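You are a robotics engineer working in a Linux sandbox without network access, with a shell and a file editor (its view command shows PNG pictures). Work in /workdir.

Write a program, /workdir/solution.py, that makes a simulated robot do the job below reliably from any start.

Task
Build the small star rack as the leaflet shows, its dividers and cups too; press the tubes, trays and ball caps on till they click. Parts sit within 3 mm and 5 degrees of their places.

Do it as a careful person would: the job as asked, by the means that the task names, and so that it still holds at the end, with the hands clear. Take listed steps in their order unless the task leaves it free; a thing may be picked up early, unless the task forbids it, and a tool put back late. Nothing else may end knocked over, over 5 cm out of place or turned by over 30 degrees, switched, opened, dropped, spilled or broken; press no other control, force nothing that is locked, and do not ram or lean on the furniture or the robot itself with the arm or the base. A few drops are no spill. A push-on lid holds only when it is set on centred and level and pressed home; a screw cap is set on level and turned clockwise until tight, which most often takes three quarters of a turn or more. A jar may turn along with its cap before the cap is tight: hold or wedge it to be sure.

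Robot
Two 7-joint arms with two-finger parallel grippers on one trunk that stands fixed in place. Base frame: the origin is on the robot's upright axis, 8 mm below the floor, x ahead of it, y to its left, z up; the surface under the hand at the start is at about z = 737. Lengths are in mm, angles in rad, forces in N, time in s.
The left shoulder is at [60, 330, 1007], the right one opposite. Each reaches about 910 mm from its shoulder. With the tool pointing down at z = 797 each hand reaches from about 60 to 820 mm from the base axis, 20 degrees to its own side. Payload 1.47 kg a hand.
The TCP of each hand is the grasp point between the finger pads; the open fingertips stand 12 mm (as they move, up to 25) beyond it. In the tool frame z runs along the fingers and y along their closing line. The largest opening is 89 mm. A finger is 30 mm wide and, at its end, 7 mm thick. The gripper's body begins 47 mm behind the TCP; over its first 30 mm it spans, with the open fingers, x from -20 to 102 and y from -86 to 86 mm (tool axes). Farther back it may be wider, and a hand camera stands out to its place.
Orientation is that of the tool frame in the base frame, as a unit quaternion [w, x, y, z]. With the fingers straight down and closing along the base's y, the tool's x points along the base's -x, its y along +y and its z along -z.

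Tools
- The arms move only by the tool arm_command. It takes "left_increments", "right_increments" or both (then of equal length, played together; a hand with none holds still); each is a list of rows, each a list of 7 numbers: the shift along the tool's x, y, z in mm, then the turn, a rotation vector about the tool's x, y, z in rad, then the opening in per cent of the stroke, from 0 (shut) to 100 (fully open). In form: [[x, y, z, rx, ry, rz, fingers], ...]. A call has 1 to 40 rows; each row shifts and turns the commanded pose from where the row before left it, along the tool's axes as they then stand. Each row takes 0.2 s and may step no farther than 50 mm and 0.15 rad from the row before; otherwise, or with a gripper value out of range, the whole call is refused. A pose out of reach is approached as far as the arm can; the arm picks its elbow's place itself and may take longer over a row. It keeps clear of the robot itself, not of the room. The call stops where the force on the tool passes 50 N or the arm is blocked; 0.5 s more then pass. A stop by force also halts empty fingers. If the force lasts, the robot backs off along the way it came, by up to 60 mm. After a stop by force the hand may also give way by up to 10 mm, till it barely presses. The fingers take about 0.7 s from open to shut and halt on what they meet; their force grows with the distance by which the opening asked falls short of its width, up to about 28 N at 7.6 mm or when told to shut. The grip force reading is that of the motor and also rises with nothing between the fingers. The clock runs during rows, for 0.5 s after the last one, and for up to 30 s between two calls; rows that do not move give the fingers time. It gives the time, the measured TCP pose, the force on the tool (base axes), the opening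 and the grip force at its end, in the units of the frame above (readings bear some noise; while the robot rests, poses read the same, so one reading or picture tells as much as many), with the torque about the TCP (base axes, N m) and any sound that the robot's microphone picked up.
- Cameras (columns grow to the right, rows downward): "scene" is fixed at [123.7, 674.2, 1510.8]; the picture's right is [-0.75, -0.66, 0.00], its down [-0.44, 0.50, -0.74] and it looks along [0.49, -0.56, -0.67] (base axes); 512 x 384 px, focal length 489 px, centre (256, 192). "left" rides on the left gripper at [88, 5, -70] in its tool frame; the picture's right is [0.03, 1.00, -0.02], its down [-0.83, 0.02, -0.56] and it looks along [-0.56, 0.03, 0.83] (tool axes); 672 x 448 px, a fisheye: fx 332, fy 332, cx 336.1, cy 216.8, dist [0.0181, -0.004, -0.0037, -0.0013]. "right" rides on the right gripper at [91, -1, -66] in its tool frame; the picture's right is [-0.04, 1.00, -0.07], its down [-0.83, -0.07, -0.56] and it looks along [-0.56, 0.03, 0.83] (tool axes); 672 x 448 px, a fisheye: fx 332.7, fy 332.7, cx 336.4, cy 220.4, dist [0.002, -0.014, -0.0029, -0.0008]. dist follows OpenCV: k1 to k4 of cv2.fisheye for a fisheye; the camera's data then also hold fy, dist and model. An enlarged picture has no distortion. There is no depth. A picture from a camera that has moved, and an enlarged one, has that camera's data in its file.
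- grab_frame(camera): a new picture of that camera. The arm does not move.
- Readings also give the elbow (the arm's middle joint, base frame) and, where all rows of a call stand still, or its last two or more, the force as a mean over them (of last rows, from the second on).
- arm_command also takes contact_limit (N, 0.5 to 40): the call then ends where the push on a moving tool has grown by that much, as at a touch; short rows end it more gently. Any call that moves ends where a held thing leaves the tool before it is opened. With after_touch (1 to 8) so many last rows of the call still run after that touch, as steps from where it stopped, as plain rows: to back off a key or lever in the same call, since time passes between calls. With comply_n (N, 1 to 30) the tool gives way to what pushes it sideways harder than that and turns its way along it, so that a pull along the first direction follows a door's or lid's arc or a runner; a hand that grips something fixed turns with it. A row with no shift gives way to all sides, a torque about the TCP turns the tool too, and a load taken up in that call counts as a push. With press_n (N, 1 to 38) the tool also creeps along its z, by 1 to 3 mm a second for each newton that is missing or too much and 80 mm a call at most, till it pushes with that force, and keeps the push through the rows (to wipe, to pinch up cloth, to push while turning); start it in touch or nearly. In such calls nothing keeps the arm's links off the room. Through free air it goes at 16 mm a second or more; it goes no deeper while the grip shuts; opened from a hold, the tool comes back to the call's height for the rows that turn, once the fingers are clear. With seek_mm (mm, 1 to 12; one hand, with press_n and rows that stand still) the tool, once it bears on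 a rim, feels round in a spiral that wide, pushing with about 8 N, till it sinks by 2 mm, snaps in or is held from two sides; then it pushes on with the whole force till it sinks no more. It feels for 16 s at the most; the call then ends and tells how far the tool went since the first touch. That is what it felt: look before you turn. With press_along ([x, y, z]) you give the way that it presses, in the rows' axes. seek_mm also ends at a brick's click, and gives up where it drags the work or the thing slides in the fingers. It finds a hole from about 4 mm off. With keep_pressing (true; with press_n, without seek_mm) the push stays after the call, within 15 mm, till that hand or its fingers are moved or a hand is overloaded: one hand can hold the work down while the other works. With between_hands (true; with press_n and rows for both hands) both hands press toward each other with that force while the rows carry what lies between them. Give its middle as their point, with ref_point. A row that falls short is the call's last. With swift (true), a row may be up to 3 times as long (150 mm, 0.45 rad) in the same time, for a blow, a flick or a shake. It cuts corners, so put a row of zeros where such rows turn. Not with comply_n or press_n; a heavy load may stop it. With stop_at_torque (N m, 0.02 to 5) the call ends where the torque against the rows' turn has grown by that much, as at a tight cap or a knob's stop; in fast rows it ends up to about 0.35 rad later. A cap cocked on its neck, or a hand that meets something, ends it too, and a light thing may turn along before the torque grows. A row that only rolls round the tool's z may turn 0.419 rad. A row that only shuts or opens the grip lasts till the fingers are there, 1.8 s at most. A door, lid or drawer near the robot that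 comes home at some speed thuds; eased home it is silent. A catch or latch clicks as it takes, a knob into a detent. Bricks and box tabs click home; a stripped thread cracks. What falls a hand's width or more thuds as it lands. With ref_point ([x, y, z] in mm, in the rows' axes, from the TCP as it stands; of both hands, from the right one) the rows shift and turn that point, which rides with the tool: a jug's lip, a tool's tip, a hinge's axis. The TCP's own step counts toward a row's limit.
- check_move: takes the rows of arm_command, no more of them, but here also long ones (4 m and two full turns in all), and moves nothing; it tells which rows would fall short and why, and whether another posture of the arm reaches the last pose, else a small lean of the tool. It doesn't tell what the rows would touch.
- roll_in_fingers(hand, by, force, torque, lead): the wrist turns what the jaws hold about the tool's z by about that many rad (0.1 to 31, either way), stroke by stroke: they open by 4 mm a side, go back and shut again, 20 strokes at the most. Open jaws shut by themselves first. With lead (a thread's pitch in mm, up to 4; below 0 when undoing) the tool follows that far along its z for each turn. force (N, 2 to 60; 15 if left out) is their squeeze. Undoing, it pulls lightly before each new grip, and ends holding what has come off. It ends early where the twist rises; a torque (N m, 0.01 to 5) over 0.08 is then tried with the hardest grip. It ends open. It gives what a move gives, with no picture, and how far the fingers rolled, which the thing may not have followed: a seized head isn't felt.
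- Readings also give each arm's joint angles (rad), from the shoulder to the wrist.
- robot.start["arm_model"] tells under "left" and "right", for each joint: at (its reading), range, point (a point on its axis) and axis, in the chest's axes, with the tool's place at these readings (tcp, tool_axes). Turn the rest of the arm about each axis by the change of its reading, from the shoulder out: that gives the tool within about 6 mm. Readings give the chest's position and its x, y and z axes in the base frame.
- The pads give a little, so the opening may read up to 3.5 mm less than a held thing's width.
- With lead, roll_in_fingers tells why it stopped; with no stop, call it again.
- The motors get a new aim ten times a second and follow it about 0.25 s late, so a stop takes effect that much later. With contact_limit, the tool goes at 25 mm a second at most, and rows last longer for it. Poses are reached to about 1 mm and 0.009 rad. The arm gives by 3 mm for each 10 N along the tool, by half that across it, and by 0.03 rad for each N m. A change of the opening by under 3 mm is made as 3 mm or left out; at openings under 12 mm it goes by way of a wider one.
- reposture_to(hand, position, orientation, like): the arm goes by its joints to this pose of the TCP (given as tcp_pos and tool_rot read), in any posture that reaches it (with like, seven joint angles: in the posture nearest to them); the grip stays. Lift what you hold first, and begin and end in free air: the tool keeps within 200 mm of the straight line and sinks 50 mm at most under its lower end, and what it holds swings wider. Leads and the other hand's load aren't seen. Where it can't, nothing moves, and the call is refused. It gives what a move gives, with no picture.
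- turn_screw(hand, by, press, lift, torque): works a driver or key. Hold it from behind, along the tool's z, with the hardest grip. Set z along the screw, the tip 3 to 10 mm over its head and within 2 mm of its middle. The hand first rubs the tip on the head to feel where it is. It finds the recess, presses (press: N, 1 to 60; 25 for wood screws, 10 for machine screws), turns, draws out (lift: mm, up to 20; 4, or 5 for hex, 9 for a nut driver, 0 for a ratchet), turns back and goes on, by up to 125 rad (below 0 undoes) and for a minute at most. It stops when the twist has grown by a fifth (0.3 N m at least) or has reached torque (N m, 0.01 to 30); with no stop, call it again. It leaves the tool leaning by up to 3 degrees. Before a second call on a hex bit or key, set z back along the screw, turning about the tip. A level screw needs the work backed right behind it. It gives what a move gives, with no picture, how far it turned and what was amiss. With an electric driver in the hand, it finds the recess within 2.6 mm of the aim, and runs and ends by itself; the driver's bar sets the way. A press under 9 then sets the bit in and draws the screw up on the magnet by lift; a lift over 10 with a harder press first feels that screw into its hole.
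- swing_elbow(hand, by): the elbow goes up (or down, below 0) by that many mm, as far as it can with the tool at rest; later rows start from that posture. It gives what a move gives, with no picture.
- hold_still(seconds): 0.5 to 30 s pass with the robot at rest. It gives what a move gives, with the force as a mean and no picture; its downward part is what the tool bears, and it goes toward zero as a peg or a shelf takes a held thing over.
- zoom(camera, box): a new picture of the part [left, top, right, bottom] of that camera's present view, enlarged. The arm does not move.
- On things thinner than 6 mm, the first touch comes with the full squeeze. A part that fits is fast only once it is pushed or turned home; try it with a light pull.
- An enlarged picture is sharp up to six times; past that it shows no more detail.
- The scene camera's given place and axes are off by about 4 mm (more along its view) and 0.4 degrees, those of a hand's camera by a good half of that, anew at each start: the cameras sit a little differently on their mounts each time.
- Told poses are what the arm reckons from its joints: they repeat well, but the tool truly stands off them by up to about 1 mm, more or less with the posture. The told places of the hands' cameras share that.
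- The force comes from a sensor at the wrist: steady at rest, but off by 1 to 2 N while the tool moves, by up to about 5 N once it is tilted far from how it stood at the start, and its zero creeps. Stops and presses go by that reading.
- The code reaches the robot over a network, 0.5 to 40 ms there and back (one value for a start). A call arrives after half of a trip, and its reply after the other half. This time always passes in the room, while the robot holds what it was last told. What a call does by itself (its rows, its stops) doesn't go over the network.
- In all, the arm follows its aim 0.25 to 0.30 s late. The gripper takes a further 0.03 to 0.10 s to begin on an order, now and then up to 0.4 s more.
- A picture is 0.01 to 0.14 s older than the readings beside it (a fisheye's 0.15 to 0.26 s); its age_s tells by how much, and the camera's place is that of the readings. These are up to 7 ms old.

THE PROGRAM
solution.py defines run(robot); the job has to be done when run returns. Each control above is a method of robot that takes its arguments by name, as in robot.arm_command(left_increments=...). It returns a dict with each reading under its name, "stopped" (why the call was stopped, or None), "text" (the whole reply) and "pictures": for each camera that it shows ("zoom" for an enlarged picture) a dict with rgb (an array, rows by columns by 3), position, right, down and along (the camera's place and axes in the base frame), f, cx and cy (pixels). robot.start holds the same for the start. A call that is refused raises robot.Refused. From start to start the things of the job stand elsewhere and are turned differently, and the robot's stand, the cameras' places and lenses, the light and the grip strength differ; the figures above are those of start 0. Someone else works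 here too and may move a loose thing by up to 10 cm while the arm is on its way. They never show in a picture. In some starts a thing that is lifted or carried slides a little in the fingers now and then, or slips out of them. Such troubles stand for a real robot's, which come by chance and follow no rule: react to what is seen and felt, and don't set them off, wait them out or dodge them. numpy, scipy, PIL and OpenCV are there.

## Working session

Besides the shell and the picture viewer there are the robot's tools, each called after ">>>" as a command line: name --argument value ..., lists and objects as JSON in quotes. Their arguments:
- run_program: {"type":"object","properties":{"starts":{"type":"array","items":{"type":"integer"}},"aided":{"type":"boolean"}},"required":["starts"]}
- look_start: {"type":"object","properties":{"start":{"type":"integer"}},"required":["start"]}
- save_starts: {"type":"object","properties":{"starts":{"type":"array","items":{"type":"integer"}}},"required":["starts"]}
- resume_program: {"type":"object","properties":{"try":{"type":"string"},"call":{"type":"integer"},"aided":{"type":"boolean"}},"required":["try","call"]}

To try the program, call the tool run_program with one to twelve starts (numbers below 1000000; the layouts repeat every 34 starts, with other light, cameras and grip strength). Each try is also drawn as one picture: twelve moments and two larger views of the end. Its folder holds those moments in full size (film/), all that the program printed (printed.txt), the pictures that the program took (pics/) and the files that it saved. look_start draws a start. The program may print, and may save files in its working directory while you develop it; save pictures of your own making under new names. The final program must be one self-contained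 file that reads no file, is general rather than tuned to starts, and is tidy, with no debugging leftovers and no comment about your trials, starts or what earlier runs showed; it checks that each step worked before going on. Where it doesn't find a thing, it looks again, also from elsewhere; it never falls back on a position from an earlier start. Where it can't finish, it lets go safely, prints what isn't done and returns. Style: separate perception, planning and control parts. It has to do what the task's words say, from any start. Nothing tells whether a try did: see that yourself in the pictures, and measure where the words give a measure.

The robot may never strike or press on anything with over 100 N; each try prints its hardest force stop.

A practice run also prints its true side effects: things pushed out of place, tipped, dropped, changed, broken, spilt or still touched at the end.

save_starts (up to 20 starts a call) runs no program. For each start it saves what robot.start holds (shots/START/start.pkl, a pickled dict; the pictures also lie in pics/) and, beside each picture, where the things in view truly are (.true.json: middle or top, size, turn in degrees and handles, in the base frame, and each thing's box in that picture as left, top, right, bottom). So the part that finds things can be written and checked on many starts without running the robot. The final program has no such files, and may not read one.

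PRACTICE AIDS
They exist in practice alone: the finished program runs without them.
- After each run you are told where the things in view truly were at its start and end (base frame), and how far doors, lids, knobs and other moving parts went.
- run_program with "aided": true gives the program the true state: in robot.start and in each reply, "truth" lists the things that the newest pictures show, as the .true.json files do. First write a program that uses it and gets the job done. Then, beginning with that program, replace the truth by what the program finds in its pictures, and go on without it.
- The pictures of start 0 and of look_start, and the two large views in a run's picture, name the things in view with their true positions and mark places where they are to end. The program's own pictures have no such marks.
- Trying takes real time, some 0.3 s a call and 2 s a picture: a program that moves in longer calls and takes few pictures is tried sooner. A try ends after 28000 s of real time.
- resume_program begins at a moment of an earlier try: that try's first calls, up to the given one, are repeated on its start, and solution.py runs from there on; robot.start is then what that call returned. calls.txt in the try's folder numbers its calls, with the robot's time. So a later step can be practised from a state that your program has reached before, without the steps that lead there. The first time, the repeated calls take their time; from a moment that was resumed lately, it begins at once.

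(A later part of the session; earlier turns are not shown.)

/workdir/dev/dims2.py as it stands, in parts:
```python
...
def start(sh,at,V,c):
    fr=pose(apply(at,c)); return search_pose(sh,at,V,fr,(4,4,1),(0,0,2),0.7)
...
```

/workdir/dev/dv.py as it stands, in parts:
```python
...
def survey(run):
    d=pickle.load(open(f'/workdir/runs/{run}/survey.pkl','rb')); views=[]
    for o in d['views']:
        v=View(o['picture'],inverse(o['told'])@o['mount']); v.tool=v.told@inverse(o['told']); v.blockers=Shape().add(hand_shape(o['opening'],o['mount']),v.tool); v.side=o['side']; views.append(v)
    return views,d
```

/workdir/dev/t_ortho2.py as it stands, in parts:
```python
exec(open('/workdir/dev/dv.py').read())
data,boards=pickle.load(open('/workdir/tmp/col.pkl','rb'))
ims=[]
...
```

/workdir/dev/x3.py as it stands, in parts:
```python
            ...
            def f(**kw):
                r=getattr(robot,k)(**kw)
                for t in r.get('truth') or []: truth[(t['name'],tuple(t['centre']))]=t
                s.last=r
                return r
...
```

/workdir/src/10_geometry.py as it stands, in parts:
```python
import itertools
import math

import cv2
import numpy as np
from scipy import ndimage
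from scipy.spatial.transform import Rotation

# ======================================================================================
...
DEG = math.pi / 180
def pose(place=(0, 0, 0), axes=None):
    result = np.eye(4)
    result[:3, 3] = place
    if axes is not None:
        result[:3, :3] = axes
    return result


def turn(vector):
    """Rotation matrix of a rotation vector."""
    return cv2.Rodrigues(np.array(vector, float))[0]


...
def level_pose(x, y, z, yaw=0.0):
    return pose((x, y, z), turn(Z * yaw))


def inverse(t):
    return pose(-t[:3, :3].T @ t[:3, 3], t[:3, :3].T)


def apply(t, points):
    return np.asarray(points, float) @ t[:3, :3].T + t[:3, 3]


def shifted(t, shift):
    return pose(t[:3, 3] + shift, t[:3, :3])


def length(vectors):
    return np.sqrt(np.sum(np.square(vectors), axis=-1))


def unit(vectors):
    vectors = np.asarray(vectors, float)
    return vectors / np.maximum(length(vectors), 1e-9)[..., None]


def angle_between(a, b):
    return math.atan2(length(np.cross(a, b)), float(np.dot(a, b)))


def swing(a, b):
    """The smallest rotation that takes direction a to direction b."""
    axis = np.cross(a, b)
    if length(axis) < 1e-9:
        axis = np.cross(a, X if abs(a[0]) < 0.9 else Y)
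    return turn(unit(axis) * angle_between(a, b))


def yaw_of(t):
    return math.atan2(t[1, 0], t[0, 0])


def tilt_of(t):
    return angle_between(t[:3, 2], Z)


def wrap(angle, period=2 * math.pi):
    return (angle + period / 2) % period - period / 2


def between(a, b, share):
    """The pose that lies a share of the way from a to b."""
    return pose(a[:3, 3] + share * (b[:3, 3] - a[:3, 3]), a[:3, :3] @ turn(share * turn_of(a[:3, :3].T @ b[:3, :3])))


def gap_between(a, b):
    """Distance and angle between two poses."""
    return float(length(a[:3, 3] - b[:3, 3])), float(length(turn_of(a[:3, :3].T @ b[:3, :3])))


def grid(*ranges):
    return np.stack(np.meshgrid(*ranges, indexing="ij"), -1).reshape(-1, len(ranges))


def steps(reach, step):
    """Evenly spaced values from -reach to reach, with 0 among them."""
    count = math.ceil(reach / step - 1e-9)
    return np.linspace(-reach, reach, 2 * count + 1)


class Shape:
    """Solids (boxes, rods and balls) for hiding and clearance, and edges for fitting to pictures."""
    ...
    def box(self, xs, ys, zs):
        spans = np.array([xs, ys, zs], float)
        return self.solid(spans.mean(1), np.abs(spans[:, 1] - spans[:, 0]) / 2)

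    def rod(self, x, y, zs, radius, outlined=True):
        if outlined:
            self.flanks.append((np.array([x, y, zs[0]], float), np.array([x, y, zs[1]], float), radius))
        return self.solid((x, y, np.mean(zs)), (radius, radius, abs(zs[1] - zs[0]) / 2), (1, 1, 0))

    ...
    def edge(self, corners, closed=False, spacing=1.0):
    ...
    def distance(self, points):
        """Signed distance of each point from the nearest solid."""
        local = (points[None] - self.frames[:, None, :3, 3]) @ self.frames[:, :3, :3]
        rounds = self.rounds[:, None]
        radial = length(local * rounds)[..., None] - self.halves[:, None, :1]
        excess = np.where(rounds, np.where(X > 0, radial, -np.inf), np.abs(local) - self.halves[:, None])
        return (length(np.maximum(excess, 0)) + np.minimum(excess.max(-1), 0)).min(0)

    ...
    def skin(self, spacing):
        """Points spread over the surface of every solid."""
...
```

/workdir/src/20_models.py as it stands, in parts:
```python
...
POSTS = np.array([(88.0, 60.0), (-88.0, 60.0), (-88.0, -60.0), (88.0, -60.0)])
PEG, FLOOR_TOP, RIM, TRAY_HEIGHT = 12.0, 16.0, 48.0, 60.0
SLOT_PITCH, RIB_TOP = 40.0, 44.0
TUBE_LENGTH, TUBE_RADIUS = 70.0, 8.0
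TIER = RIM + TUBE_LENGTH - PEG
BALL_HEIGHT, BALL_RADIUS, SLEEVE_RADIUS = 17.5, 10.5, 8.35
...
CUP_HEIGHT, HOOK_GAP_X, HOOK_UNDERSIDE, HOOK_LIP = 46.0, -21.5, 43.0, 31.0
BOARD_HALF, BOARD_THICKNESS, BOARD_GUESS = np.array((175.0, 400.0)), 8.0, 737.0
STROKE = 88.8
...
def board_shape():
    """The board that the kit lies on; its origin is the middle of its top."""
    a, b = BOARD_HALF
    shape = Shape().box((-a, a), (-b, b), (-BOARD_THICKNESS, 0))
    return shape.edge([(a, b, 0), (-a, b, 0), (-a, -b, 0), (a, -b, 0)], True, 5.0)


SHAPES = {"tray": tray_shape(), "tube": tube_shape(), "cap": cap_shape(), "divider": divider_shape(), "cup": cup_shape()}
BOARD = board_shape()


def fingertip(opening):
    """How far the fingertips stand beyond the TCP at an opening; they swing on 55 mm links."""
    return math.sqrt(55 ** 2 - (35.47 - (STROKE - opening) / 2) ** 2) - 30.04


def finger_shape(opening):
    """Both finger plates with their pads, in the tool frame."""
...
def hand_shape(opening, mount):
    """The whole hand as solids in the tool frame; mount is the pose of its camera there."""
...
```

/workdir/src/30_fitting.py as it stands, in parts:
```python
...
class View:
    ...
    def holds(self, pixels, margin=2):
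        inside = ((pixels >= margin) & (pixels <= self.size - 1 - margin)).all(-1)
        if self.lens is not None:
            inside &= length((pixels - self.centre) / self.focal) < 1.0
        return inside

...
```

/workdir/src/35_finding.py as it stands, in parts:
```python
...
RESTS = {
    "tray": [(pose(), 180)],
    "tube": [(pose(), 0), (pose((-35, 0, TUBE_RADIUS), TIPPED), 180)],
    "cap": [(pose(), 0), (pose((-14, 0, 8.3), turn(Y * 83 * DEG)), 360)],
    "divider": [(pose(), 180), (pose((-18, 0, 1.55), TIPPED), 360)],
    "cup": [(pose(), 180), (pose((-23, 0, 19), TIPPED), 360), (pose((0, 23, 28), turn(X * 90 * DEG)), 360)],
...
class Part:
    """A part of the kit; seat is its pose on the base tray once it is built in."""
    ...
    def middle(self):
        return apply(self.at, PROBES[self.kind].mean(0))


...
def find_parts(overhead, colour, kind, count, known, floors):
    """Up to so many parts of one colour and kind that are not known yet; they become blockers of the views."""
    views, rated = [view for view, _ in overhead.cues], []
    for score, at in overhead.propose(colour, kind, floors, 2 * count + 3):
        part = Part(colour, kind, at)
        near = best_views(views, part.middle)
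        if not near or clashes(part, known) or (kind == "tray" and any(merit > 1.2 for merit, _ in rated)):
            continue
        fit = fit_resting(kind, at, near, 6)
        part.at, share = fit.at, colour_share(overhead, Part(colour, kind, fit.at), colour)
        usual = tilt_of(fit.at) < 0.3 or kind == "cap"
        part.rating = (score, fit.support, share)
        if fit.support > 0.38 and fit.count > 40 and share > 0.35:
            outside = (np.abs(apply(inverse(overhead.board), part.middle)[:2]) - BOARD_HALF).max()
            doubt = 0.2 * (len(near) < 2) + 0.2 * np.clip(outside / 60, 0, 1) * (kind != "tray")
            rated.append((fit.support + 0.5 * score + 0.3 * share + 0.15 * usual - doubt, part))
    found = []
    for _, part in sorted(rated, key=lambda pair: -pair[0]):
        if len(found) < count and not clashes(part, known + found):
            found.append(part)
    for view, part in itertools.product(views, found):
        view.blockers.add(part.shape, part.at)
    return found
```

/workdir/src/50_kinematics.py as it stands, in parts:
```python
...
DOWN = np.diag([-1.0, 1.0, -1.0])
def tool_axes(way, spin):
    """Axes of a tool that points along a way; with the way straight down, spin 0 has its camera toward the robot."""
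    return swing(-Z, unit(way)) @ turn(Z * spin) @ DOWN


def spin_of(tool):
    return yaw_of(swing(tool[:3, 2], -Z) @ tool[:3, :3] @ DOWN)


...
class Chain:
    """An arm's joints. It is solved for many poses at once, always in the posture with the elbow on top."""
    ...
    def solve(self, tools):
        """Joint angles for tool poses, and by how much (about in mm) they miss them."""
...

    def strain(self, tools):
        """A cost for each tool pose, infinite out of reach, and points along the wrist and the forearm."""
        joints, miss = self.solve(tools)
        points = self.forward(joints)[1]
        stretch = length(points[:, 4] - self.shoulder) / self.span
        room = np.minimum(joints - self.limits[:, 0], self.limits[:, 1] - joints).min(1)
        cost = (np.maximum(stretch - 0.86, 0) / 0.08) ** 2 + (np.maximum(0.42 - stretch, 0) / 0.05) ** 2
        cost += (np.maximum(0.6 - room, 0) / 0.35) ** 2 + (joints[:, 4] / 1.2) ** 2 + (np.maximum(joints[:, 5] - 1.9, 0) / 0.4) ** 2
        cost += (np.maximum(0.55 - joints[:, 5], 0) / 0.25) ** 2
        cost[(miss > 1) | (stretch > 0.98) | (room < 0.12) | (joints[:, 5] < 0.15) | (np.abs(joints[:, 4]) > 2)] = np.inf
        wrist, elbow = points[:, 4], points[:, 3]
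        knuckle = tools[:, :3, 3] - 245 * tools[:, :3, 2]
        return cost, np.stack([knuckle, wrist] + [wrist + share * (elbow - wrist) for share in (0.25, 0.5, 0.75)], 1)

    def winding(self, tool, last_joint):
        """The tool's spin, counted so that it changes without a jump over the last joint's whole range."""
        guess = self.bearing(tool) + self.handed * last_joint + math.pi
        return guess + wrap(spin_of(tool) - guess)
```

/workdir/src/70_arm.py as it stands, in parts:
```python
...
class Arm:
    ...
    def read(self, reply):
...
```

View /workdir/tmp/a.png

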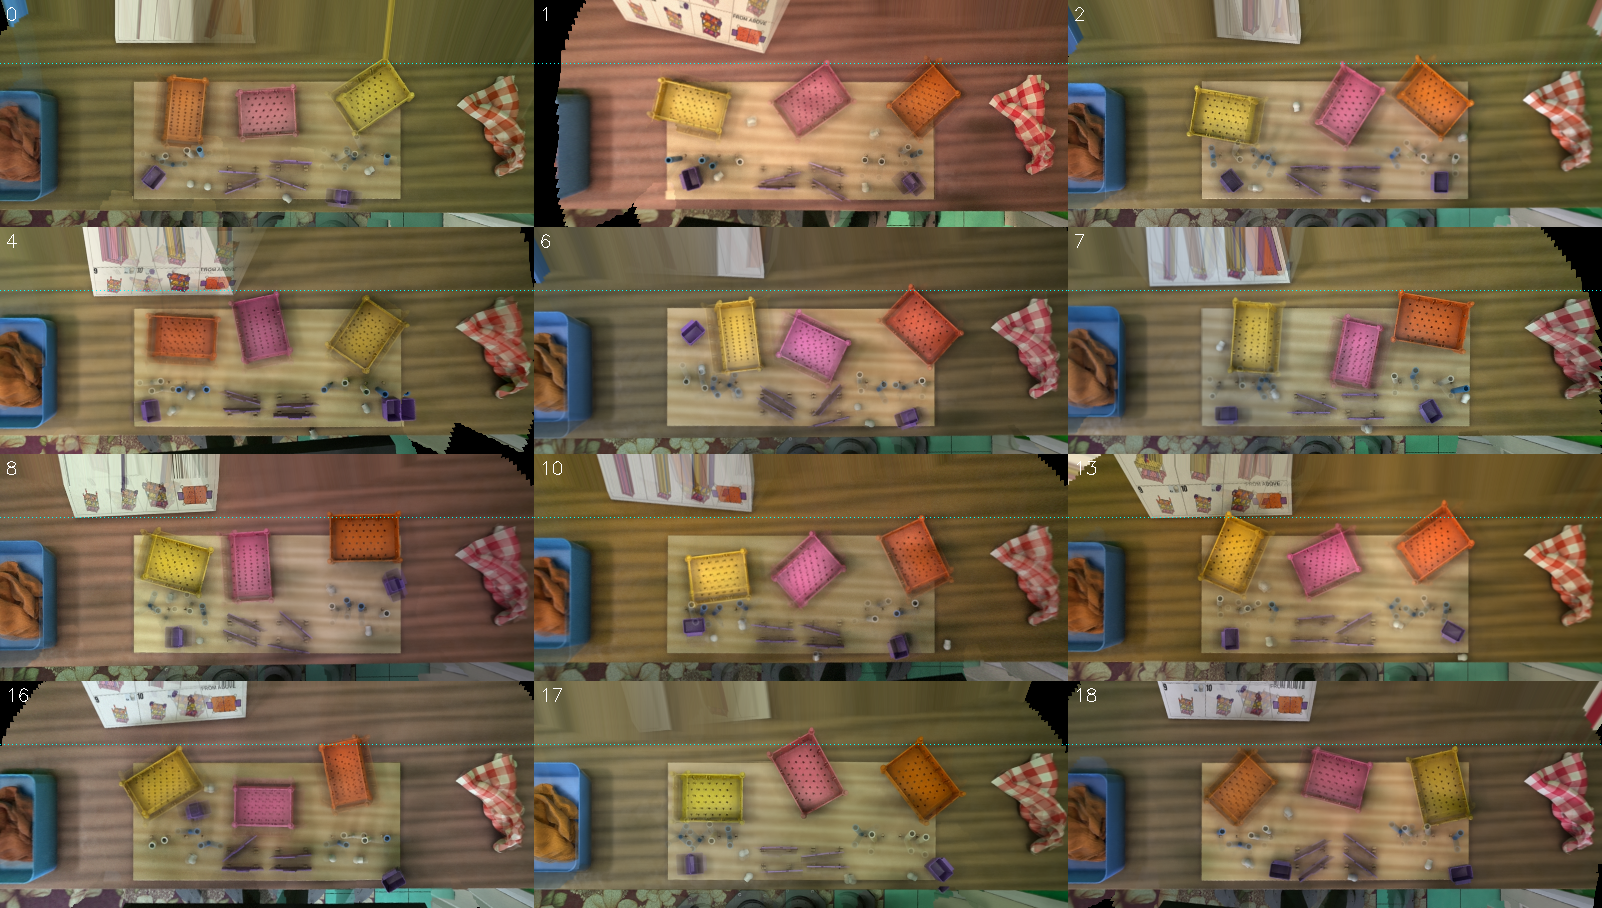

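```bash
cd /workdir
python - <<'E'
import re
p='/workdir/src/20_models.py'; s=open(p).read()
s=s.replace('''    shape = Shape().box((-a, a), (-b, b), (-BOARD_THICKNESS, 0))
    return shape.edge([(a, b, 0), (-a, b, 0), (-a, -b, 0), (a, -b, 0)], True, 5.0)
''','''    shape = Shape().box((-a, a), (-b, b), (-BOARD_THICKNESS, 0))
    return shape.edge([(a, b, 0), (-a, b, 0), (-a, -b, 0), (a, -b, 0)], True, 5.0)


def stands_shape():
    """The small blocks and pegs that are fixed to the board."""
    shape = Shape()
    for x, y in itertools.product((-85, -135), (-115, -35, 35, 115)):
        shape.box((x - 10, x + 10), (y - 7, y + 7), (0, 13))
    for side, y in itertools.product((-1, 1), (195, 245, 295, 345)):
        shape.rod(-45, side * y, (0, 13), 6, False)
    return shape
''')
s=s.replace('''BOARD = board_shape()
''','''BOARD, STANDS = board_shape(), stands_shape()


class Step:
    """A step of the leaflet: parts of one colour and kind, and their seats in the frame of the base tray."""

    def __init__(self, colour, kind, tier, seats):
        self.colour, self.kind, self.tier = colour, kind, tier
        self.seats = [shifted(seat, Z * tier * TIER) for seat in seats]

    def takes(self, part):
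        return (part.colour, part.kind) == (self.colour, self.kind)


ON_POSTS = [pose((x, y, RIM)) for x, y in POSTS]
IN_OUTER_SLOTS = [pose((x, 0, FLOOR_TOP)) for x in (-SLOT_PITCH, SLOT_PITCH)]
IN_MIDDLE_SLOT = [pose(Z * FLOOR_TOP)]
ON_SHORT_WALLS = [level_pose(0, 0, 0, yaw) @ pose((POSTS[0, 0] - HOOK_GAP_X, 0, RIM - HOOK_UNDERSIDE)) for yaw in (0, math.pi)]
LEAFLET = [
    Step("pink", "tray", 0, [pose()]),
    Step("purple", "divider", 0, IN_OUTER_SLOTS),
    Step("white", "tube", 0, ON_POSTS),
    Step("yellow", "tray", 1, [pose()]),
    Step("purple", "divider", 1, IN_MIDDLE_SLOT),
    Step("blue", "tube", 1, ON_POSTS),
    Step("orange", "tray", 2, [pose()]),
    Step("purple", "divider", 2, IN_MIDDLE_SLOT),
    Step("white", "cap", 2, ON_POSTS),
    Step("purple", "cup", 2, ON_SHORT_WALLS),
]
# What the kit holds, with the parts that are easiest to tell apart first.
KIT = {("pink", "tray"): 1, ("yellow", "tray"): 1, ("orange", "tray"): 1, ("purple", "cup"): 2,
       ("blue", "tube"): 4, ("white", "tube"): 4, ("purple", "divider"): 4, ("white", "cap"): 4}
''')
open(p,'w').write(s)
p='/workdir/src/10_geometry.py'; s=open(p).read()
s=s.replace('''import itertools
import math
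''','''import functools
import itertools
import math
''').replace('''from scipy import ndimage
''','''from scipy import ndimage
from scipy.optimize import linear_sum_assignment
''')
s=s.replace('''def shifted(t, shift):
    return pose(t[:3, 3] + shift, t[:3, :3])
''','''def apply_each(poses, points):
    """The points as each of many poses places them: poses by points by 3."""
    return points @ poses[:, :3, :3].transpose(0, 2, 1) + poses[:, None, :3, 3]


def shifted(t, shift):
    result = np.array(t)
    result[..., :3, 3] += shift
    return result
''')
open(p,'w').write(s)
p='/workdir/src/35_finding.py'; s=open(p).read()
s=s.replace("        part.rating = (score, fit.support, share)\n","")
open(p,'w').write(s)
E
cat > src/55_terrain.py <<'E'
# ======================================================================================
# PLANNING: room for the hand, and routes through free air
# ======================================================================================

class Trouble(Exception):
    """A step did not go as planned."""


SKINS = {kind: shape.skin(1.0) for kind, shape in SHAPES.items()}
HULLS = {kind: shape.skin(9.0) for kind, shape in SHAPES.items()}
MAP_CORNER, MAP_SIZE = np.array((60, -800)), np.array((960, 1600))


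def stamp(heights, points):
    cells = np.clip(np.rint(points[:, :2] - MAP_CORNER).astype(int), 0, MAP_SIZE - 1)
    np.maximum.at(heights.ravel(), cells @ (MAP_SIZE[1], 1), points[:, 2].astype(np.float32))


@functools.lru_cache(maxsize=2)
def ground(x, y, top, yaw):
    """Heights of the table and the board, with the leaflet behind the board and the things beside it fenced off."""
    board = level_pose(x, y, top, yaw)
    cells = grid(*[np.arange(corner, corner + size) for corner, size in zip(MAP_CORNER, MAP_SIZE)]).reshape(*MAP_SIZE, 2)
    local = (cells - (x, y)) @ board[:2, :2]
    heights = np.where((np.abs(local) <= BOARD_HALF).all(-1), 0.0, -BOARD_THICKNESS)
    heights += np.clip(2 * (local[..., 0] - BOARD_HALF[0] - 30), 0, 280) * (local[..., 1] > 50)
    heights = np.where(np.abs(local[..., 1]) > BOARD_HALF[1] + 160, np.maximum(heights, 140), heights)
    heights = (heights + top).astype(np.float32)
    stamp(heights, apply(board, STANDS.skin(1.0)))
    return heights


class Terrain:
    """The height of whatever stands on the table, as seen from above."""

    def __init__(self, board, parts):
        self.top, self.widened = board[2, 3], {}
        self.fine = ground(*board[:3, 3], yaw_of(board)).copy()
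        for part in parts:
            stamp(self.fine, apply(part.at, SKINS[part.kind]))

    def heights(self, points, margin):
        """The greatest height within a margin (mm) to the side of each point."""
        cell = 1 if margin < 10 else 4
        if margin not in self.widened:
            pooled = cv2.dilate(self.fine, np.ones((cell, cell)), anchor=(0, 0))[::cell, ::cell]
            reach = steps(round(margin / cell), 1)
            self.widened[margin] = cv2.dilate(pooled, (np.hypot(reach[:, None], reach) <= reach[-1] + 0.3).astype(np.uint8))
        rows, columns = (np.clip(points[..., k] - MAP_CORNER[k] + 0.5, 0, MAP_SIZE[k] - 1).astype(int) // cell for k in (0, 1))
        return self.widened[margin][rows, columns]

    def rise(self, points, margin):
        """By how much each set of points has to rise to be over everything within a margin to the side."""
        return (self.heights(points, margin) - points[..., 2]).max(-1)

    def rise_in_transit(self, points, margin):
        """The same with that margin below too, and high enough to pass over a tube that stands anywhere."""
        return np.maximum(self.rise(points, margin), self.top + TUBE_LENGTH - points[..., 2].min(-1)) + margin


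@functools.lru_cache(maxsize=64)
def hand_points(arm, opening):
    """Points on the fingers, and on the rest of the hand, in the tool frame."""
    fingers, body = finger_shape(opening), hand_shape(opening, arm.mount).skin(13.0)
    return fingers.skin(5.5), body[fingers.distance(body) > 0.5]


ARM_RADIUS = 56
# Margins to the side (mm), each with the cost of having less.
FINGER_ROOM = ((2, np.inf), (4, 1.0), (8, 0.3))
BODY_ROOM = ((6, np.inf), (16, 0.7), (28, 0.2))
ARM_ROOM = ((ARM_RADIUS, np.inf), (ARM_RADIUS + 28, 0.7))


def rate(arm, terrain, tools, opening, lift=0.0):
    """A cost for going down to each tool pose from a little above: infinite where the arm can't or has no room."""
    cost = 0.5 * (tools[:, 2, 1] / 0.15) ** 2
    cost[(tools[:, 2, 2] > -0.45) | (cost > 4) | (length(tools[:, :3, 3] - arm.chain.shoulder) > 930)] = np.inf
    for points, levels, below in zip(hand_points(arm, round(opening)), (FINGER_ROOM, BODY_ROOM), (0, 1)):
        open_ = np.flatnonzero(np.isfinite(cost))
        placed = apply_each(tools[open_], points)
        for margin, penalty in levels:
            cost[open_[terrain.rise(placed, margin) + max(below * margin, 0.7) > 0]] += penalty
    open_ = np.flatnonzero(np.isfinite(cost))
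    if len(open_):
        strain, links, joints = arm.chain.strain(np.concatenate([tools[open_], shifted(tools[open_], Z * lift)]))
        cost[open_] += strain.reshape(2, -1).max(0) + 0.08 * np.abs(joints[:len(open_), 6] - arm.joints[6])
        for margin, penalty in ARM_ROOM:
            cost[open_[terrain.rise(links[:len(open_)], margin) + margin > 0]] += penalty
    return cost


def upper_hull(xs, ys):
    """The lowest concave curve that lies over the points, at their xs."""
    hull = []
    for x, y in zip(xs, ys):
        while len(hull) > 1 and (hull[-1][0] - hull[-2][0]) * (y - hull[-2][1]) >= (hull[-1][1] - hull[-2][1]) * (x - hull[-2][0]):
            hull.pop()
        hull.append((x, y))
    return np.interp(xs, *np.transpose(hull))


def resample(poses, marks, count):
    """So many poses along a path, evenly spaced by the marks that its poses bear; the first pose is left out."""
    places = np.interp(np.linspace(0, marks[-1], count + 1)[1:], marks, np.arange(len(poses)))
    firsts = np.minimum(places.astype(int), len(poses) - 2)
    return [between(poses[first], poses[first + 1], place - first) for first, place in zip(firsts, places)]


def mileage(poses):
    """How far the hand's outer parts have gone at each pose of a path."""
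    gaps = np.array([gap_between(a, b) for a, b in zip(poses, poses[1:])])
    return np.r_[0, np.cumsum(np.maximum(gaps[:, 0], 300 * gaps[:, 1]) + 1e-6)]


# Margins (mm) of a route, each with the longest row that keeps within it and with how far from the ends it holds.
PACES = ((6, 8.0, -1), (12, 20.0, 20), (24, 42.0, 55))


def arc_over(terrain, body, start, goal, spins, via, extra):
    """A path that turns the tool evenly, bends toward a via point, and arches over what is in its way."""
    corners = [start[:3, 3], (start[:3, 3] + goal[:3, 3]) / 2 + via, goal[:3, 3]]
    flat = length(np.diff(corners, axis=0)[:, :2]).sum()
    span = flat + 150 * (abs(spins[1] - spins[0]) + angle_between(start[:3, 2], goal[:3, 2]))
    shares = np.linspace(0, 1, math.ceil(span / 8) + 2)
    tools = np.array([pose((1 - s) ** 2 * corners[0] + 2 * s * (1 - s) * corners[1] + s * s * corners[2],
                           tool_axes((1 - s) * start[:3, 2] + s * goal[:3, 2], (1 - s) * spins[0] + s * spins[1])) for s in shares])
    placed, from_ends = apply_each(tools, body), span * np.minimum(shares, 1 - shares)
    rise = np.max([terrain.rise_in_transit(placed, margin) * (from_ends > far) for margin, _, far in PACES], 0)
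    rise = np.maximum(rise, 0) + extra * (from_ends > 0)
    tools[:, 2, 3] = upper_hull(shares, tools[:, 2, 3] + rise)
    path = [start, *tools, goal]
    marks = mileage(path)
    return np.array([start] + resample(path, marks, math.ceil(marks[-1] / 7)))


def plan_route(arm, terrain, goal):
    """Poses, one to a row, that take the hand and its load to a goal; the rows are short where there is little room."""
    body = np.vstack([hand_shape(opening, arm.mount).skin(16.0) for opening in {round(arm.opening), round(max(arm.opening, arm.asked))}]
                     + ([apply(arm.load.held, HULLS[arm.load.part.kind])] if arm.load else []))
    spins = arm.chain.winding(arm.aim, arm.joints[6]), arm.chain.winding(goal, arm.chain.solve(goal[None])[0][0, 6])
    inward = unit((arm.chain.shoulder - (arm.aim[:3, 3] + goal[:3, 3]) / 2) * (1, 1, 0))
    vias = [(0 * X, 0), (160 * inward, 0), (-200 * X, 0), (360 * inward, 0), (-400 * X, 0), (0 * X, 70), (260 * inward, 70), (-160 * inward, 0)]
    best_cost, best = np.inf, None
    for via, extra in vias:
        path = arc_over(terrain, body, arm.aim, goal, spins, via, extra)
        strain, links, _ = arm.chain.strain(path[::3], slack=0.06)
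        inner = slice(1, -1) if len(strain) > 2 else slice(None)
        tight = (terrain.rise(links[inner], ARM_RADIUS) + ARM_RADIUS > 0).any()
        cost = min(strain[inner].max(), 60) + 30 * tight + len(path) / 40
        if cost < best_cost:
            best_cost, best = cost, path
        if not tight and strain[inner].max() < max(strain[0], strain[-1]) + 1 and path[:, 2, 3].max() < path[[0, -1], 2, 3].max() + 120:
            break
    if best_cost >= 60:
        raise Trouble(f"the {arm.side} arm has no way to where it should go")
    placed, marks = apply_each(best, body), mileage(best)
    pace = np.max([np.where(terrain.rise_in_transit(placed, margin) < 2, row, PACES[0][1]) for margin, row, _ in PACES], 0)
    pace = np.minimum(ndimage.minimum_filter1d(pace, 7), 8 + 0.7 * np.minimum(marks + 10, marks[-1] - marks))
    times = np.r_[0, np.cumsum(np.diff(marks) / np.minimum(pace[1:], pace[:-1]))]
    return resample(best, times, math.ceil(times[-1]))
E
python - <<'E'
p='/workdir/src/50_kinematics.py'; s=open(p).read()
s=s.replace('''    def strain(self, tools):
        """A cost for each tool pose, infinite out of reach, and points along the wrist and the forearm."""''','''    def strain(self, tools, slack=0.0):
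        """For each tool pose a cost that is infinite out of reach, points along the wrist and the forearm, and the joints."""''')
s=s.replace("(room < 0.12)","(room < 0.12 - slack)")
s=s.replace("for share in (0.25, 0.5, 0.75)], 1)","for share in (0.25, 0.5, 0.75)], 1), joints")
open(p,'w').write(s)
E
cat > src/60_grasps.py <<'E'
# ======================================================================================
# PLANNING: grasps, places to put things, and poses to press and to look from
# ======================================================================================

class Grasp:
    """A pinch of a part: the tool's pose in the part's frame, and the width between the pads."""

    def __init__(self, tool, width, cost=0.0):
        self.tool, self.width, self.cost = tool, width, cost
        self.opening = width + (11.0 if width < 6 else 9.0)


def pinch(point, width, yaw, tilt, pad=(0, 10), cost=0.0):
    """The grasp of a point of a part by a point of the pads (along x, and back from the tips).

    With yaw 0 the fingers close along the part's y; a positive tilt about that line raises the camera."""
    axes = turn(Z * yaw * DEG) @ DOWN @ turn(Y * tilt * DEG)
    return Grasp(pose(point - axes @ (pad[0], 0, fingertip(width) - pad[1]), axes), width, cost)


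def lean_cost(tilt):
    return 0.35 * (tilt / 30) ** 2


LEANS = (-45, -30, -15, 0, 15, 30)
BALL = Z * BALL_HEIGHT
GRASPS = {
    "tray": [pinch((88, 0, RIM - 12), 3, yaw, tilt, (0, 12), lean_cost(tilt)) for yaw in (90, -90) for tilt in (-30, -20, -10, 0, 10, 20, 30)],
    "divider": [pinch(Z * 31, 3.1, 90, tilt, cost=lean_cost(tilt)) for tilt in LEANS],
    "tube": [pinch(Z * 58, 16, 0, tilt, (0, 11), lean_cost(tilt)) for tilt in (-30, -15, 0, 15, 30)]
    + [pinch(Z * 50, 16, 0, tilt, (-10, 5.6), 1.5) for tilt in (-35, -45, -55, -90)],
    "cap": [pinch(BALL, 21, 0, tilt, (0, 9), lean_cost(tilt)) for tilt in (-25, -12, 0, 20)]
    + [pinch(BALL, 21, 0, tilt, (-8.5, 6.8), 0.8 + lean_cost(tilt + 42)) for tilt in (-26, -34, -42, -50, -60, -72, -83, -100, -115)],
    "cup": [pinch((18.1, 0, 36), 1.8, yaw, tilt, cost=lean_cost(tilt)) for yaw in (90, -90) for tilt in (-20, -10, 0, 10, 20)]
    + [pinch((3, 0, 30), 56, yaw, tilt, cost=1.2 + lean_cost(tilt)) for yaw in (0, 180) for tilt in (-45, -30, -15, 0, 20, 45)],
}


def spins(count):
    return np.array([level_pose(0, 0, 0, 2 * math.pi * k / count) for k in range(count)])


# The moves that bring each kind onto itself.
SYMMETRIES = {"tray": spins(2), "divider": spins(2), "cup": spins(1), "cap": spins(24),
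              "tube": np.concatenate([spins(24), pose(Z * TUBE_LENGTH, turn(Y * math.pi)) @ spins(24)])}
ROUND = ("tube", "cap")
APPROACH = 35.0


def squared_up(kind, at):
    """A round part's pose turned about its own axis so that its y is level, or along the base's y if it stands."""
    if kind not in ROUND:
        return at
    level = np.cross(Z, at[:3, 2]) if tilt_of(at) > 0.1 else np.cross(at[:3, 2], X)
    return at @ level_pose(0, 0, 0, math.atan2(-level @ at[:3, 0], level @ at[:3, 1]))


def nearest_like(kind, goal, at):
    """Of the poses in which a part looks as it does at a goal, the one nearest to a given pose."""
    goal = min(goal @ SYMMETRIES[kind], key=lambda other: gap_between(other, at)[1])
    return pose(goal[:3, 3], swing(at[:3, 2], goal[:3, 2]) @ at[:3, :3]) if kind in ROUND else goal


def rate_grasps(arms, terrain, kind, poses, grasps=None):
    """The cost and the best tool pose of each grasp of a part at some poses: arms by poses by grasps."""
    grasps = grasps or GRASPS[kind]
    poses = np.array([squared_up(kind, at) for at in poses])
    tools = poses[:, None, None] @ SYMMETRIES[kind] @ np.array([grasp.tool for grasp in grasps])[:, None]
    costs, openings = np.empty((len(arms), *tools.shape[:3])), np.array([grasp.opening for grasp in grasps])
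    for (k, arm), opening in itertools.product(enumerate(arms), set(openings)):
        chosen = tools[:, openings == opening]
        costs[k][:, openings == opening] = rate(arm, terrain, chosen.reshape(-1, 4, 4), opening, APPROACH).reshape(chosen.shape[:3])
    best = np.take_along_axis(tools[None], costs.argmin(-1)[..., None, None, None], 3)[:, :, :, 0]
    return costs.min(-1) + [grasp.cost / 2 for grasp in grasps], best


class Pick:
    """How to take a part so that the same hand can bring it to a goal."""

    def __init__(self, arm, grasp, tool, cost):
        self.arm, self.grasp, self.tool, self.cost = arm, grasp, tool, cost


HARDEST = 16.0


def plan_pick(arms, terrain, part, goal):
    """The best Pick, or None; the terrain is without the part."""
    costs, tools = rate_grasps(arms, terrain, part.kind, [part.at, goal])
    totals = costs.sum(1) + [[0.0 if arm.busy else 0.3] for arm in arms]
    k, g = np.unravel_index(totals.argmin(), totals.shape)
    return Pick(arms[k], GRASPS[part.kind][g], tools[k, 0, g], totals[k, g]) if totals[k, g] < HARDEST else None


def plan_put(arm, terrain, goal):
    """The tool pose that brings an arm's load to a goal, or None."""
    load = arm.load
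    costs, tools = rate_grasps([arm], terrain, load.part.kind, [goal], [Grasp(inverse(load.held), load.grasp.width)])
    return tools[0, 0, 0] if costs.min() < HARDEST else None


def transfer_costs(arms, scene, parts, goals):
    """The cost of bringing each of some like parts to each goal with one hand."""
    ends = rate_grasps(arms, Terrain(scene.board, scene.built), parts[0].kind, goals)[0]
    starts = [rate_grasps(arms, Terrain(scene.board, scene.others(part)), part.kind, [part.at])[0] for part in parts]
    return np.array([(start + ends).min((0, 2)) for start in starts])


def choose_pair(arms, scene, parts, goals):
    """Which part to bring to which goal next, as two indices; the rest should stay easy too."""
    costs = np.minimum(transfer_costs(arms, scene, parts, goals), HARDEST)
    if len(parts) > len(goals):
        costs = costs - np.clip(250 - length([part.middle[:2] - scene.rack[:2, 3] for part in parts]), 0, None)[:, None] / 25
    return min(zip(*linear_sum_assignment(costs)), key=lambda pair: costs[pair])


FOOTPRINT = {"tray": 116, "divider": 60, "tube": 36, "cap": 16, "cup": 38}


def free_spots(terrain, board, kind, count=7):
    """Roomy spots on the bare board, well apart, those between the two arms first."""
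    radius = FOOTPRINT[kind]
    spots = apply(board, grid(*[steps(half - radius - 8, 10) for half in BOARD_HALF], [0]))
    spots = spots[terrain.heights(spots, radius + 12) < terrain.top + 1]
    crowding = sum(terrain.heights(spots, radius + margin) > terrain.top + height for margin, height in ((32, 1), (56, 20), (96, 100)))
    chosen = []
    for spot in spots[np.argsort(length(spots[:, :2] - (400, 0)) + 90 * crowding)]:
        if len(chosen) < count and all(length(spot - other) > 70 for other in chosen):
            chosen.append(spot)
    return chosen


def resting_poses(kind, spot):
    """Ways to put a part down at a spot; a round one may also lie."""
    rests = RESTS[kind] if kind in ROUND else RESTS[kind][:1]
    return [level_pose(*spot, yaw) @ rest for rest, period in rests
            for yaw in np.arange(0, max(360 if kind == "cup" else period, 1), 30) * DEG]


def plan_stopover(arms, now, later, board, kind, first_leg, goal):
    """Where to put a part down so that it can be taken from there to a goal, or None.

    now and later are the terrains of the two legs; first_leg rates resting poses in a terrain."""
    both = Terrain(board, [])
    both.fine = np.maximum(now.fine, later.fine)
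    rests = [rest for spot in free_spots(both, board, kind) for rest in resting_poses(kind, spot)]
    if not rests:
        return None
    costs = rate_grasps(arms, later, kind, [goal] + rests)[0]
    second = (costs[:, :1] + costs[:, 1:]).min((0, 2))
    totals = first_leg(rests) + np.minimum(second, HARDEST + 4) + [0.5 * (tilt_of(rest) > 0.5) for rest in rests]
    return rests[totals.argmin()] if np.isfinite(totals.min()) else None


def plan_relay(arms, scene, part, goal, later=None):
    """Where to put a loose part down first, as it can't go to its goal from where it is, or later won't be able to."""
    now = Terrain(scene.board, scene.others(part))

    def first_leg(rests):
        costs = rate_grasps(arms, now, part.kind, [part.at] + rests)[0]
        totals = (costs[:, :1] + costs[:, 1:]).min((0, 2))
        return np.where(totals < HARDEST, totals, np.inf)

    return plan_stopover(arms, now, later or now, scene.board, part.kind, first_leg, goal)


def plan_unload(arms, arm, scene, goal):
    """Where an arm can put its load down for another try."""
    now, load = Terrain(scene.board, scene.parts), arm.load

    def first_leg(rests):
        return rate_grasps([arm], now, load.part.kind, rests, [Grasp(inverse(load.held), load.grasp.width)])[0][0, :, 0]

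    return plan_stopover(arms, now, now, scene.board, load.part.kind, first_leg, goal)


def outside_rack(sites, points, beyond=(8, 8)):
    """How far the nearest of some points is from the outline of a rack at each site."""
    local = (points[None, :, :2] - sites[:, None, :2, 3]) @ sites[:, :2, :2]
    return length(np.maximum(np.abs(local) - POSTS[0] - beyond, 0)).min(1)


def choose_site(arms, scene, base):
    """The base tray's place: flat on the board, in easy reach to the top, and with room round it. It may stay."""
    board = scene.board
    places = grid(steps(105, 7.5), steps(200, 20), [0], np.arange(0, 180, 15) * DEG)
    sites = np.array([base.at] + [board @ level_pose(*place) for place in places])
    feet = apply_each(sites, np.c_[POSTS, np.zeros(4)])
    stretch = np.min([length(feet[..., :2] - arm.chain.shoulder[:2]) for arm in arms], 0)
    cost = np.sum((np.maximum(stretch - 570, 0) / 70) ** 2, 1) + 1.5 * sites[:, 0, 0] ** 2
    cost += ((sites[:, 1, 3]) / 110) ** 2 + 1.5 * (np.arange(len(sites)) > 0)
    cost[(np.abs(apply(inverse(board), feet)[..., :2]) > BOARD_HALF - 9).any((1, 2))] = np.inf
    cost[outside_rack(sites, apply(board, STANDS.skin(8.0))) < 2] = np.inf
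    dividers = []
    for part in scene.others(base):
        open_ = np.flatnonzero(np.isfinite(cost))
        gap = outside_rack(sites[open_], apply(part.at, HULLS[part.kind][::1 + len(HULLS[part.kind]) // 300]))
        cost[open_] += np.where(gap < 8, 2.0 if part.kind == "cap" else 8.0 if part.kind != "tray" else np.inf, 0)
        cost[open_] += np.clip(1 - gap / {"cap": 110, "cup": 90, "tube": 50, "tray": 30, "divider": 25}[part.kind], 0, 1)
        if part.kind == "divider":
            dividers.append(outside_rack(sites, part.middle[None]))
    for gap in np.sort(dividers, 0)[2:]:
        cost += 3 * np.clip(1 - gap / 85, 0, 1)
    if not np.isfinite(cost.min()):
        raise Trouble("there is no room for the rack on the board")
    return sites[cost.argmin()]


def many_tools(leans, spin_count):
    """Axes of tools that lean by some angles (degrees) toward eight sides, with so many spins each."""
    ways = [turn(Z * side * math.pi / 4) @ turn(Y * lean * DEG) @ -Z for lean in leans for side in range(8 if lean else 1)]
    return np.array([pose(axes=tool_axes(way, 2 * math.pi * k / spin_count)) for way in ways for k in range(spin_count)])


LOOKING_TOOLS = many_tools((0, 13, 26, 40, 55), 12)
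PRESSING_TOOLS = np.array([level_pose(0, 0, 0, yaw) @ pose(axes=DOWN @ turn(Y * tilt * DEG))
                           for yaw in np.arange(0, 360, 15) * DEG for tilt in (0, -12, -22, -32, 15, 28)])


def best_tool(arms, terrain, tools, costs, opening, lift=0.0):
    """The arm and the tool pose with the least cost, counting the given costs of the poses (arms by poses)."""
    totals = np.array([costs[k] + rate(arm, terrain, tools[k], opening, lift) + 0.4 * (not arm.busy) for k, arm in enumerate(arms)])
    k, n = np.unravel_index(totals.argmin(), totals.shape)
    if totals[k, n] > 2 * HARDEST:
        raise Trouble("no arm can get there")
    return arms[k], tools[k][n]


def plan_press(arms, terrain, spot):
    """The arm, and the pose at which its shut fingertips just touch a spot from above."""
    tools = PRESSING_TOOLS.copy()
    slant = tools[:, 2, 0]
    noses = np.stack([-11.9 * np.sign(slant.round(3)), 0 * slant, fingertip(0) - 4 + 0 * slant], 1)
    tools[:, :3, 3] = spot + 4 * Z - np.einsum("nij,nj->ni", tools[:, :3, :3], noses)
    costs = (np.abs(slant) > 0.01) * 0.6 + (slant / 0.35) ** 2
    arm, tool = best_tool(arms, terrain, [shifted(tools, 5 * Z)] * len(arms), [costs] * len(arms), 0, 20)
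    return arm, shifted(tool, -5 * Z)


def plan_look(arms, terrain, target, distance, way=-Z, spin=None):
    """The arm and the pose from which its camera sees a target from a distance, as nearly along a way as can be."""
    tools, costs = [], []
    for arm in arms:
        sights = LOOKING_TOOLS[:, :3, :3] @ arm.mount[:3, :3] @ unit((0, -0.14, 1))
        cost = (np.arccos(np.clip(sights @ unit(way), -1, 1)) / 0.25) ** 2
        if spin is not None:
            cost += np.array([wrap(spin_of(tool) - spin) / 0.7 for tool in LOOKING_TOOLS]) ** 2
        near = np.argsort(cost)[:90]
        tools.append(shifted(LOOKING_TOOLS[near], target - distance * sights[near] - LOOKING_TOOLS[near, :3, :3] @ arm.mount[:3, 3]))
        body = hand_shape(STROKE, arm.mount).skin(16.0)
        if arm.load:
            body = np.vstack([body, apply(arm.load.held, HULLS[arm.load.part.kind])])
        blocked = terrain.rise_in_transit(apply_each(tools[-1], body), 12) > 0
        costs.append(np.where(blocked, np.inf, cost[near] + 5.0 * bool(arm.load)))
    return best_tool(arms, terrain, tools, costs, STROKE)
E
cat > src/40_tracking.py <<'E'
# ======================================================================================
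# PERCEPTION: what is known of the table, and keeping it up to date
# ======================================================================================

class Scene:
    """The board and the parts that are on it or in the rack; a part that is held or lost is not among them."""

    def __init__(self):
        self.board, self.parts = level_pose(505, 0, BOARD_GUESS), []

    @property
    def built(self):
        return [part for part in self.parts if part.seat is not None]

    @property
    def loose(self):
        return [part for part in self.parts if part.seat is None]

    @property
    def rack(self):
        return self.built[0].at @ inverse(self.built[0].seat)

    def others(self, part):
        return [other for other in self.parts if other is not part]

    def move_rack(self, rack):
        for part in self.built:
            part.at = rack @ part.seat
E
cat > dev/t_plan.py <<'E'
exec(open('/workdir/dev/dv.py').read())
import copy
data,boards=pickle.load(open('/workdir/tmp/col.pkl','rb'))
found={}
for t in 'abc': found.update({k:v for k,v in pickle.load(open(f'/workdir/tmp/found{t}.pkl','rb')).items() if k not in found or t!='c'})
class FakeArm:
    def __init__(s,d,side):
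        s.side=side; s.chain=Chain(d['start'],side); s.mount=[o['mount'] for o in d['views'] if o['side']==side][0]; s.load=None; s.busy=False; s.opening=s.asked=30
        s.home=pose((330,480*(1 if side=='left' else -1),1100),tool_axes(-Z,math.pi)); s.put(s.home)
    def put(s,T): s.aim=s.at=T; s.joints=s.chain.solve(T[None])[0][0]
class L: pass
def sim(run):
    d=pickle.load(open(f'/workdir/runs/{run}/survey.pkl','rb')); arms=[FakeArm(d,s) for s in ('left','right')]
    sc=Scene(); sc.board=shifted(boards[run],Z*1.5); sc.parts=[Part(*p) for p in found[run]]; rows=[0]; out=[]
    def go(arm,T):
        for a in arms:
            if a is not arm and a.busy: rows[0]+=len(plan_route(a,Terrain(sc.board,sc.parts),a.home)); a.put(a.home); a.busy=False
        arm.busy=True; r=plan_route(arm,Terrain(sc.board,sc.parts),T); rows[0]+=len(r)
        g=np.array([gap_between(a,b) for a,b in zip([arm.aim]+r,r)]); assert g[:,0].max()<50 and g[:,1].max()<.15,g.max(0)
        arm.put(T)
    def move(part,goal,tag):
        pk=plan_pick(arms,Terrain(sc.board,sc.others(part)),part,goal)
        if pk is None: return False
        a=pk.arm; a.opening=a.asked=pk.grasp.opening; go(a,shifted(pk.tool,Z*60)); sc.parts.remove(part); a.load=L(); a.load.part=part; a.load.grasp=pk.grasp; a.load.held=inverse(pk.grasp.tool)
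        T=plan_put(a,Terrain(sc.board,sc.parts),goal); go(a,shifted(T,Z*(55 if part.kind=='divider' else 35))); part.at=T@a.load.held; a.load=None; sc.parts.append(part)
        out.append('%s%s%s%.1f(%d,%d)'%(tag,part.kind[:3],a.side[0].upper(),pk.cost,angle_between(pk.tool[:3,2],-Z)/DEG+.5,angle_between(T[:3,2],-Z)/DEG+.5)); return True
    def bring(part,goal):
        for _ in range(3):
            if move(part,goal,''): return True
            rest=plan_relay(arms,sc,part,goal)
            if rest is None or not move(part,rest,'RELAY'): break
        out.append('FAIL'+part.kind+str(part.middle.round())); part.at=goal; return False
    t0=time.time(); base=sc.parts[0]; site=choose_site(arms,sc,base); out.append('site %s %.0f from %s'%(site[:2,3].round(),yaw_of(site)/DEG,base.at[:2,3].round()))
    for p in sc.others(base):
        if outside_rack(site[None],apply(p.at,HULLS[p.kind]))[0]<8:
            ghost=Part('pink','tray',site); rest=plan_relay(arms,sc,p,site@pose((88,60,260)),Terrain(sc.board,sc.others(p)+[ghost])); move(p,rest,'CLEAR')
    if site is not base.at and gap_between(site,base.at)[0]>0: bring(base,site)
    base.seat=pose()
    for step in LEAFLET[1:]:
        seats=list(step.seats)
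        while seats:
            parts=[p for p in sc.loose if step.takes(p)]; i,j=choose_pair(arms,sc,parts,[sc.rack@s for s in seats]); part=parts[i]; seat=seats.pop(j); bring(part,sc.rack@seat); part.seat=inverse(sc.rack)@part.at
            spots={'tube':[Z*70],'cap':[Z*28],'tray':np.c_[POSTS,[60]*4]}.get(step.kind,[])
            for s in spots:
                a,T=plan_press(arms,Terrain(sc.board,sc.parts),apply(part.at,s)); a.opening=a.asked=0; go(a,shifted(T,Z*15)); tl=angle_between(T[:3,2],-Z)/DEG
                if tl>2: out.append('p%d'%tl)
    print(run[9:],'%.0fs rows %d'%(time.time()-t0,rows[0]),' '.join(out),flush=True)
for run in sys.argv[1:] or list(found):
    try: sim(run)
    except Trouble as e:
        import traceback; print(run,traceback.format_exc()[-600:])
E
mv src/70_arm.py src/70_arm.py.old; OMP_NUM_THREADS=1 python dev/t_plan.py 009_start0 010_start1
```

```text
0 23s rows 1224 site [579.  -1.] 95 from [632. -16.] traR0.4(0,0) divR1.2(0,0) divR1.2(0,0) tubR0.1(0,0) tubL0.6(0,0) tubR0.8(0,0) tubL0.9(15,15) traR0.6(10,10) divL0.2(0,0) tubR0.3(0,0) tubR0.3(15,15) tubL0.3(15,15) tubR0.8(15,15) p14 traL0.6(0,0) p14 p14 divL0.6(15,15) capL0.7(12,12) p14 capR1.0(20,20) p15 capR3.5(33,50) capL3.6(23,60) cupL0.6(0,0) cupR0.7(0,0)
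1 30s rows 1157 site [534.  61.] 82 from [578. 115.] traL0.5(1,0) divL0.5(0,0) divL0.4(0,0) tubL0.2(15,15) tubL0.2(0,0) tubL0.1(0,0) tubL0.4(0,0) traL0.2(1,0) divL2.5(15,15) tubL0.2(15,15) tubL0.4(15,15) tubL0.7(15,15) tubL0.3(15,15) traR0.4(1,0) divR0.6(15,15) capL2.9(49,34) RELAYcapL10.5(0,0) capL1.7(49,34) RELAYcapL1.5(11,11) capL2.0(49,34) FAILcap[505. -85. 740.] cupL0.8(0,0) cupL3.3(20,20)
```

```bash
cd /workdir; (OMP_NUM_THREADS=1 python dev/t_plan.py 010_start{2,4,6,7,8,10} > tmp/a.txt 2>&1 &) ; OMP_NUM_THREADS=1 python dev/t_plan.py 010_start{13,16,17,18,19} > tmp/b.txt 2>&1; sleep 30; cat tmp/a.txt tmp/b.txt | sed -E 's/ (tub|div|tra|cup)[LR][01]\.[0-9]\([0-9,]+\)//g'
```

```text
2 25s rows 1151 site [551. -11.] 88 from [624. -55.] capR2.7(33,50) capL3.0(49,34) capL3.7(33,50) p14 FAILcap[631. 103. 749.]
4 28s rows 1187 site [467. -84.] 85 from [535. -95.] capL2.4(49,34) capR2.9(23,60) FAILcap[ 281. -384.  751.] RELAYcapR2.8(11,11) capR2.0(49,34)
6 25s rows 1143 site [574.  20.] 84 from [590.   1.] p14 p14 capL0.7(0,0) capL2.5(33,50) capR2.9(33,50) p15 FAILcap[567. 341. 744.] p14
7 24s rows 1089 site [ 544. -121.] 83 from [ 556. -229.] p15 capL2.3(26,26) p14 capL3.7(49,34) capL5.1(23,60) FAILcap[ 387. -527.  753.]
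8 23s rows 1128 site [558. -41.] 83 from [601. -36.] p14 p14 capR0.5(0,0) capR4.4(33,50) capL4.8(49,34) p14 capR5.8(33,50)
10 25s rows 1149 site [520. -19.] 98 from [549. -23.] capR0.7(20,20) capR2.9(23,60) capL4.8(41,42) FAILcap[302. -20. 744.] cupR2.4(20,20)
13 28s rows 1233 site [539.  -7.] 94 from [600.  27.] capL2.3(49,34) capR3.5(23,60) FAILcap[ 348. -400.  735.] RELAYcapL2.1(0,0) capL2.1(33,50)
16 25s rows 1078 site [478.  31.] -91 from [478.  31.] capL0.2(0,0) capR3.0(23,60) capR3.0(33,50) RELAYcapL3.7(0,0) capL2.0(41,42)
17 25s rows 1301 site [552. -38.] 86 from [ 662. -126.] p14 capL2.7(49,34) capR3.0(41,42) capR2.6(33,50) RELAYcapR1.8(0,0) capL3.1(49,34) p14
18 23s rows 1184 site [531. -34.] 96 from [602. -30.] capL2.7(49,34) capL3.2(49,34) capL3.2(41,42) capL4.4(41,42)
19 23s rows 1241 site [605. -14.] 85 from [682. -32.] p14 p14 p14 p15 p14 divL4.1(45,45) capL1.0(25,25) p22 capL3.9(23,60) capL4.5(23,60) capR5.6(33,50) p15
```

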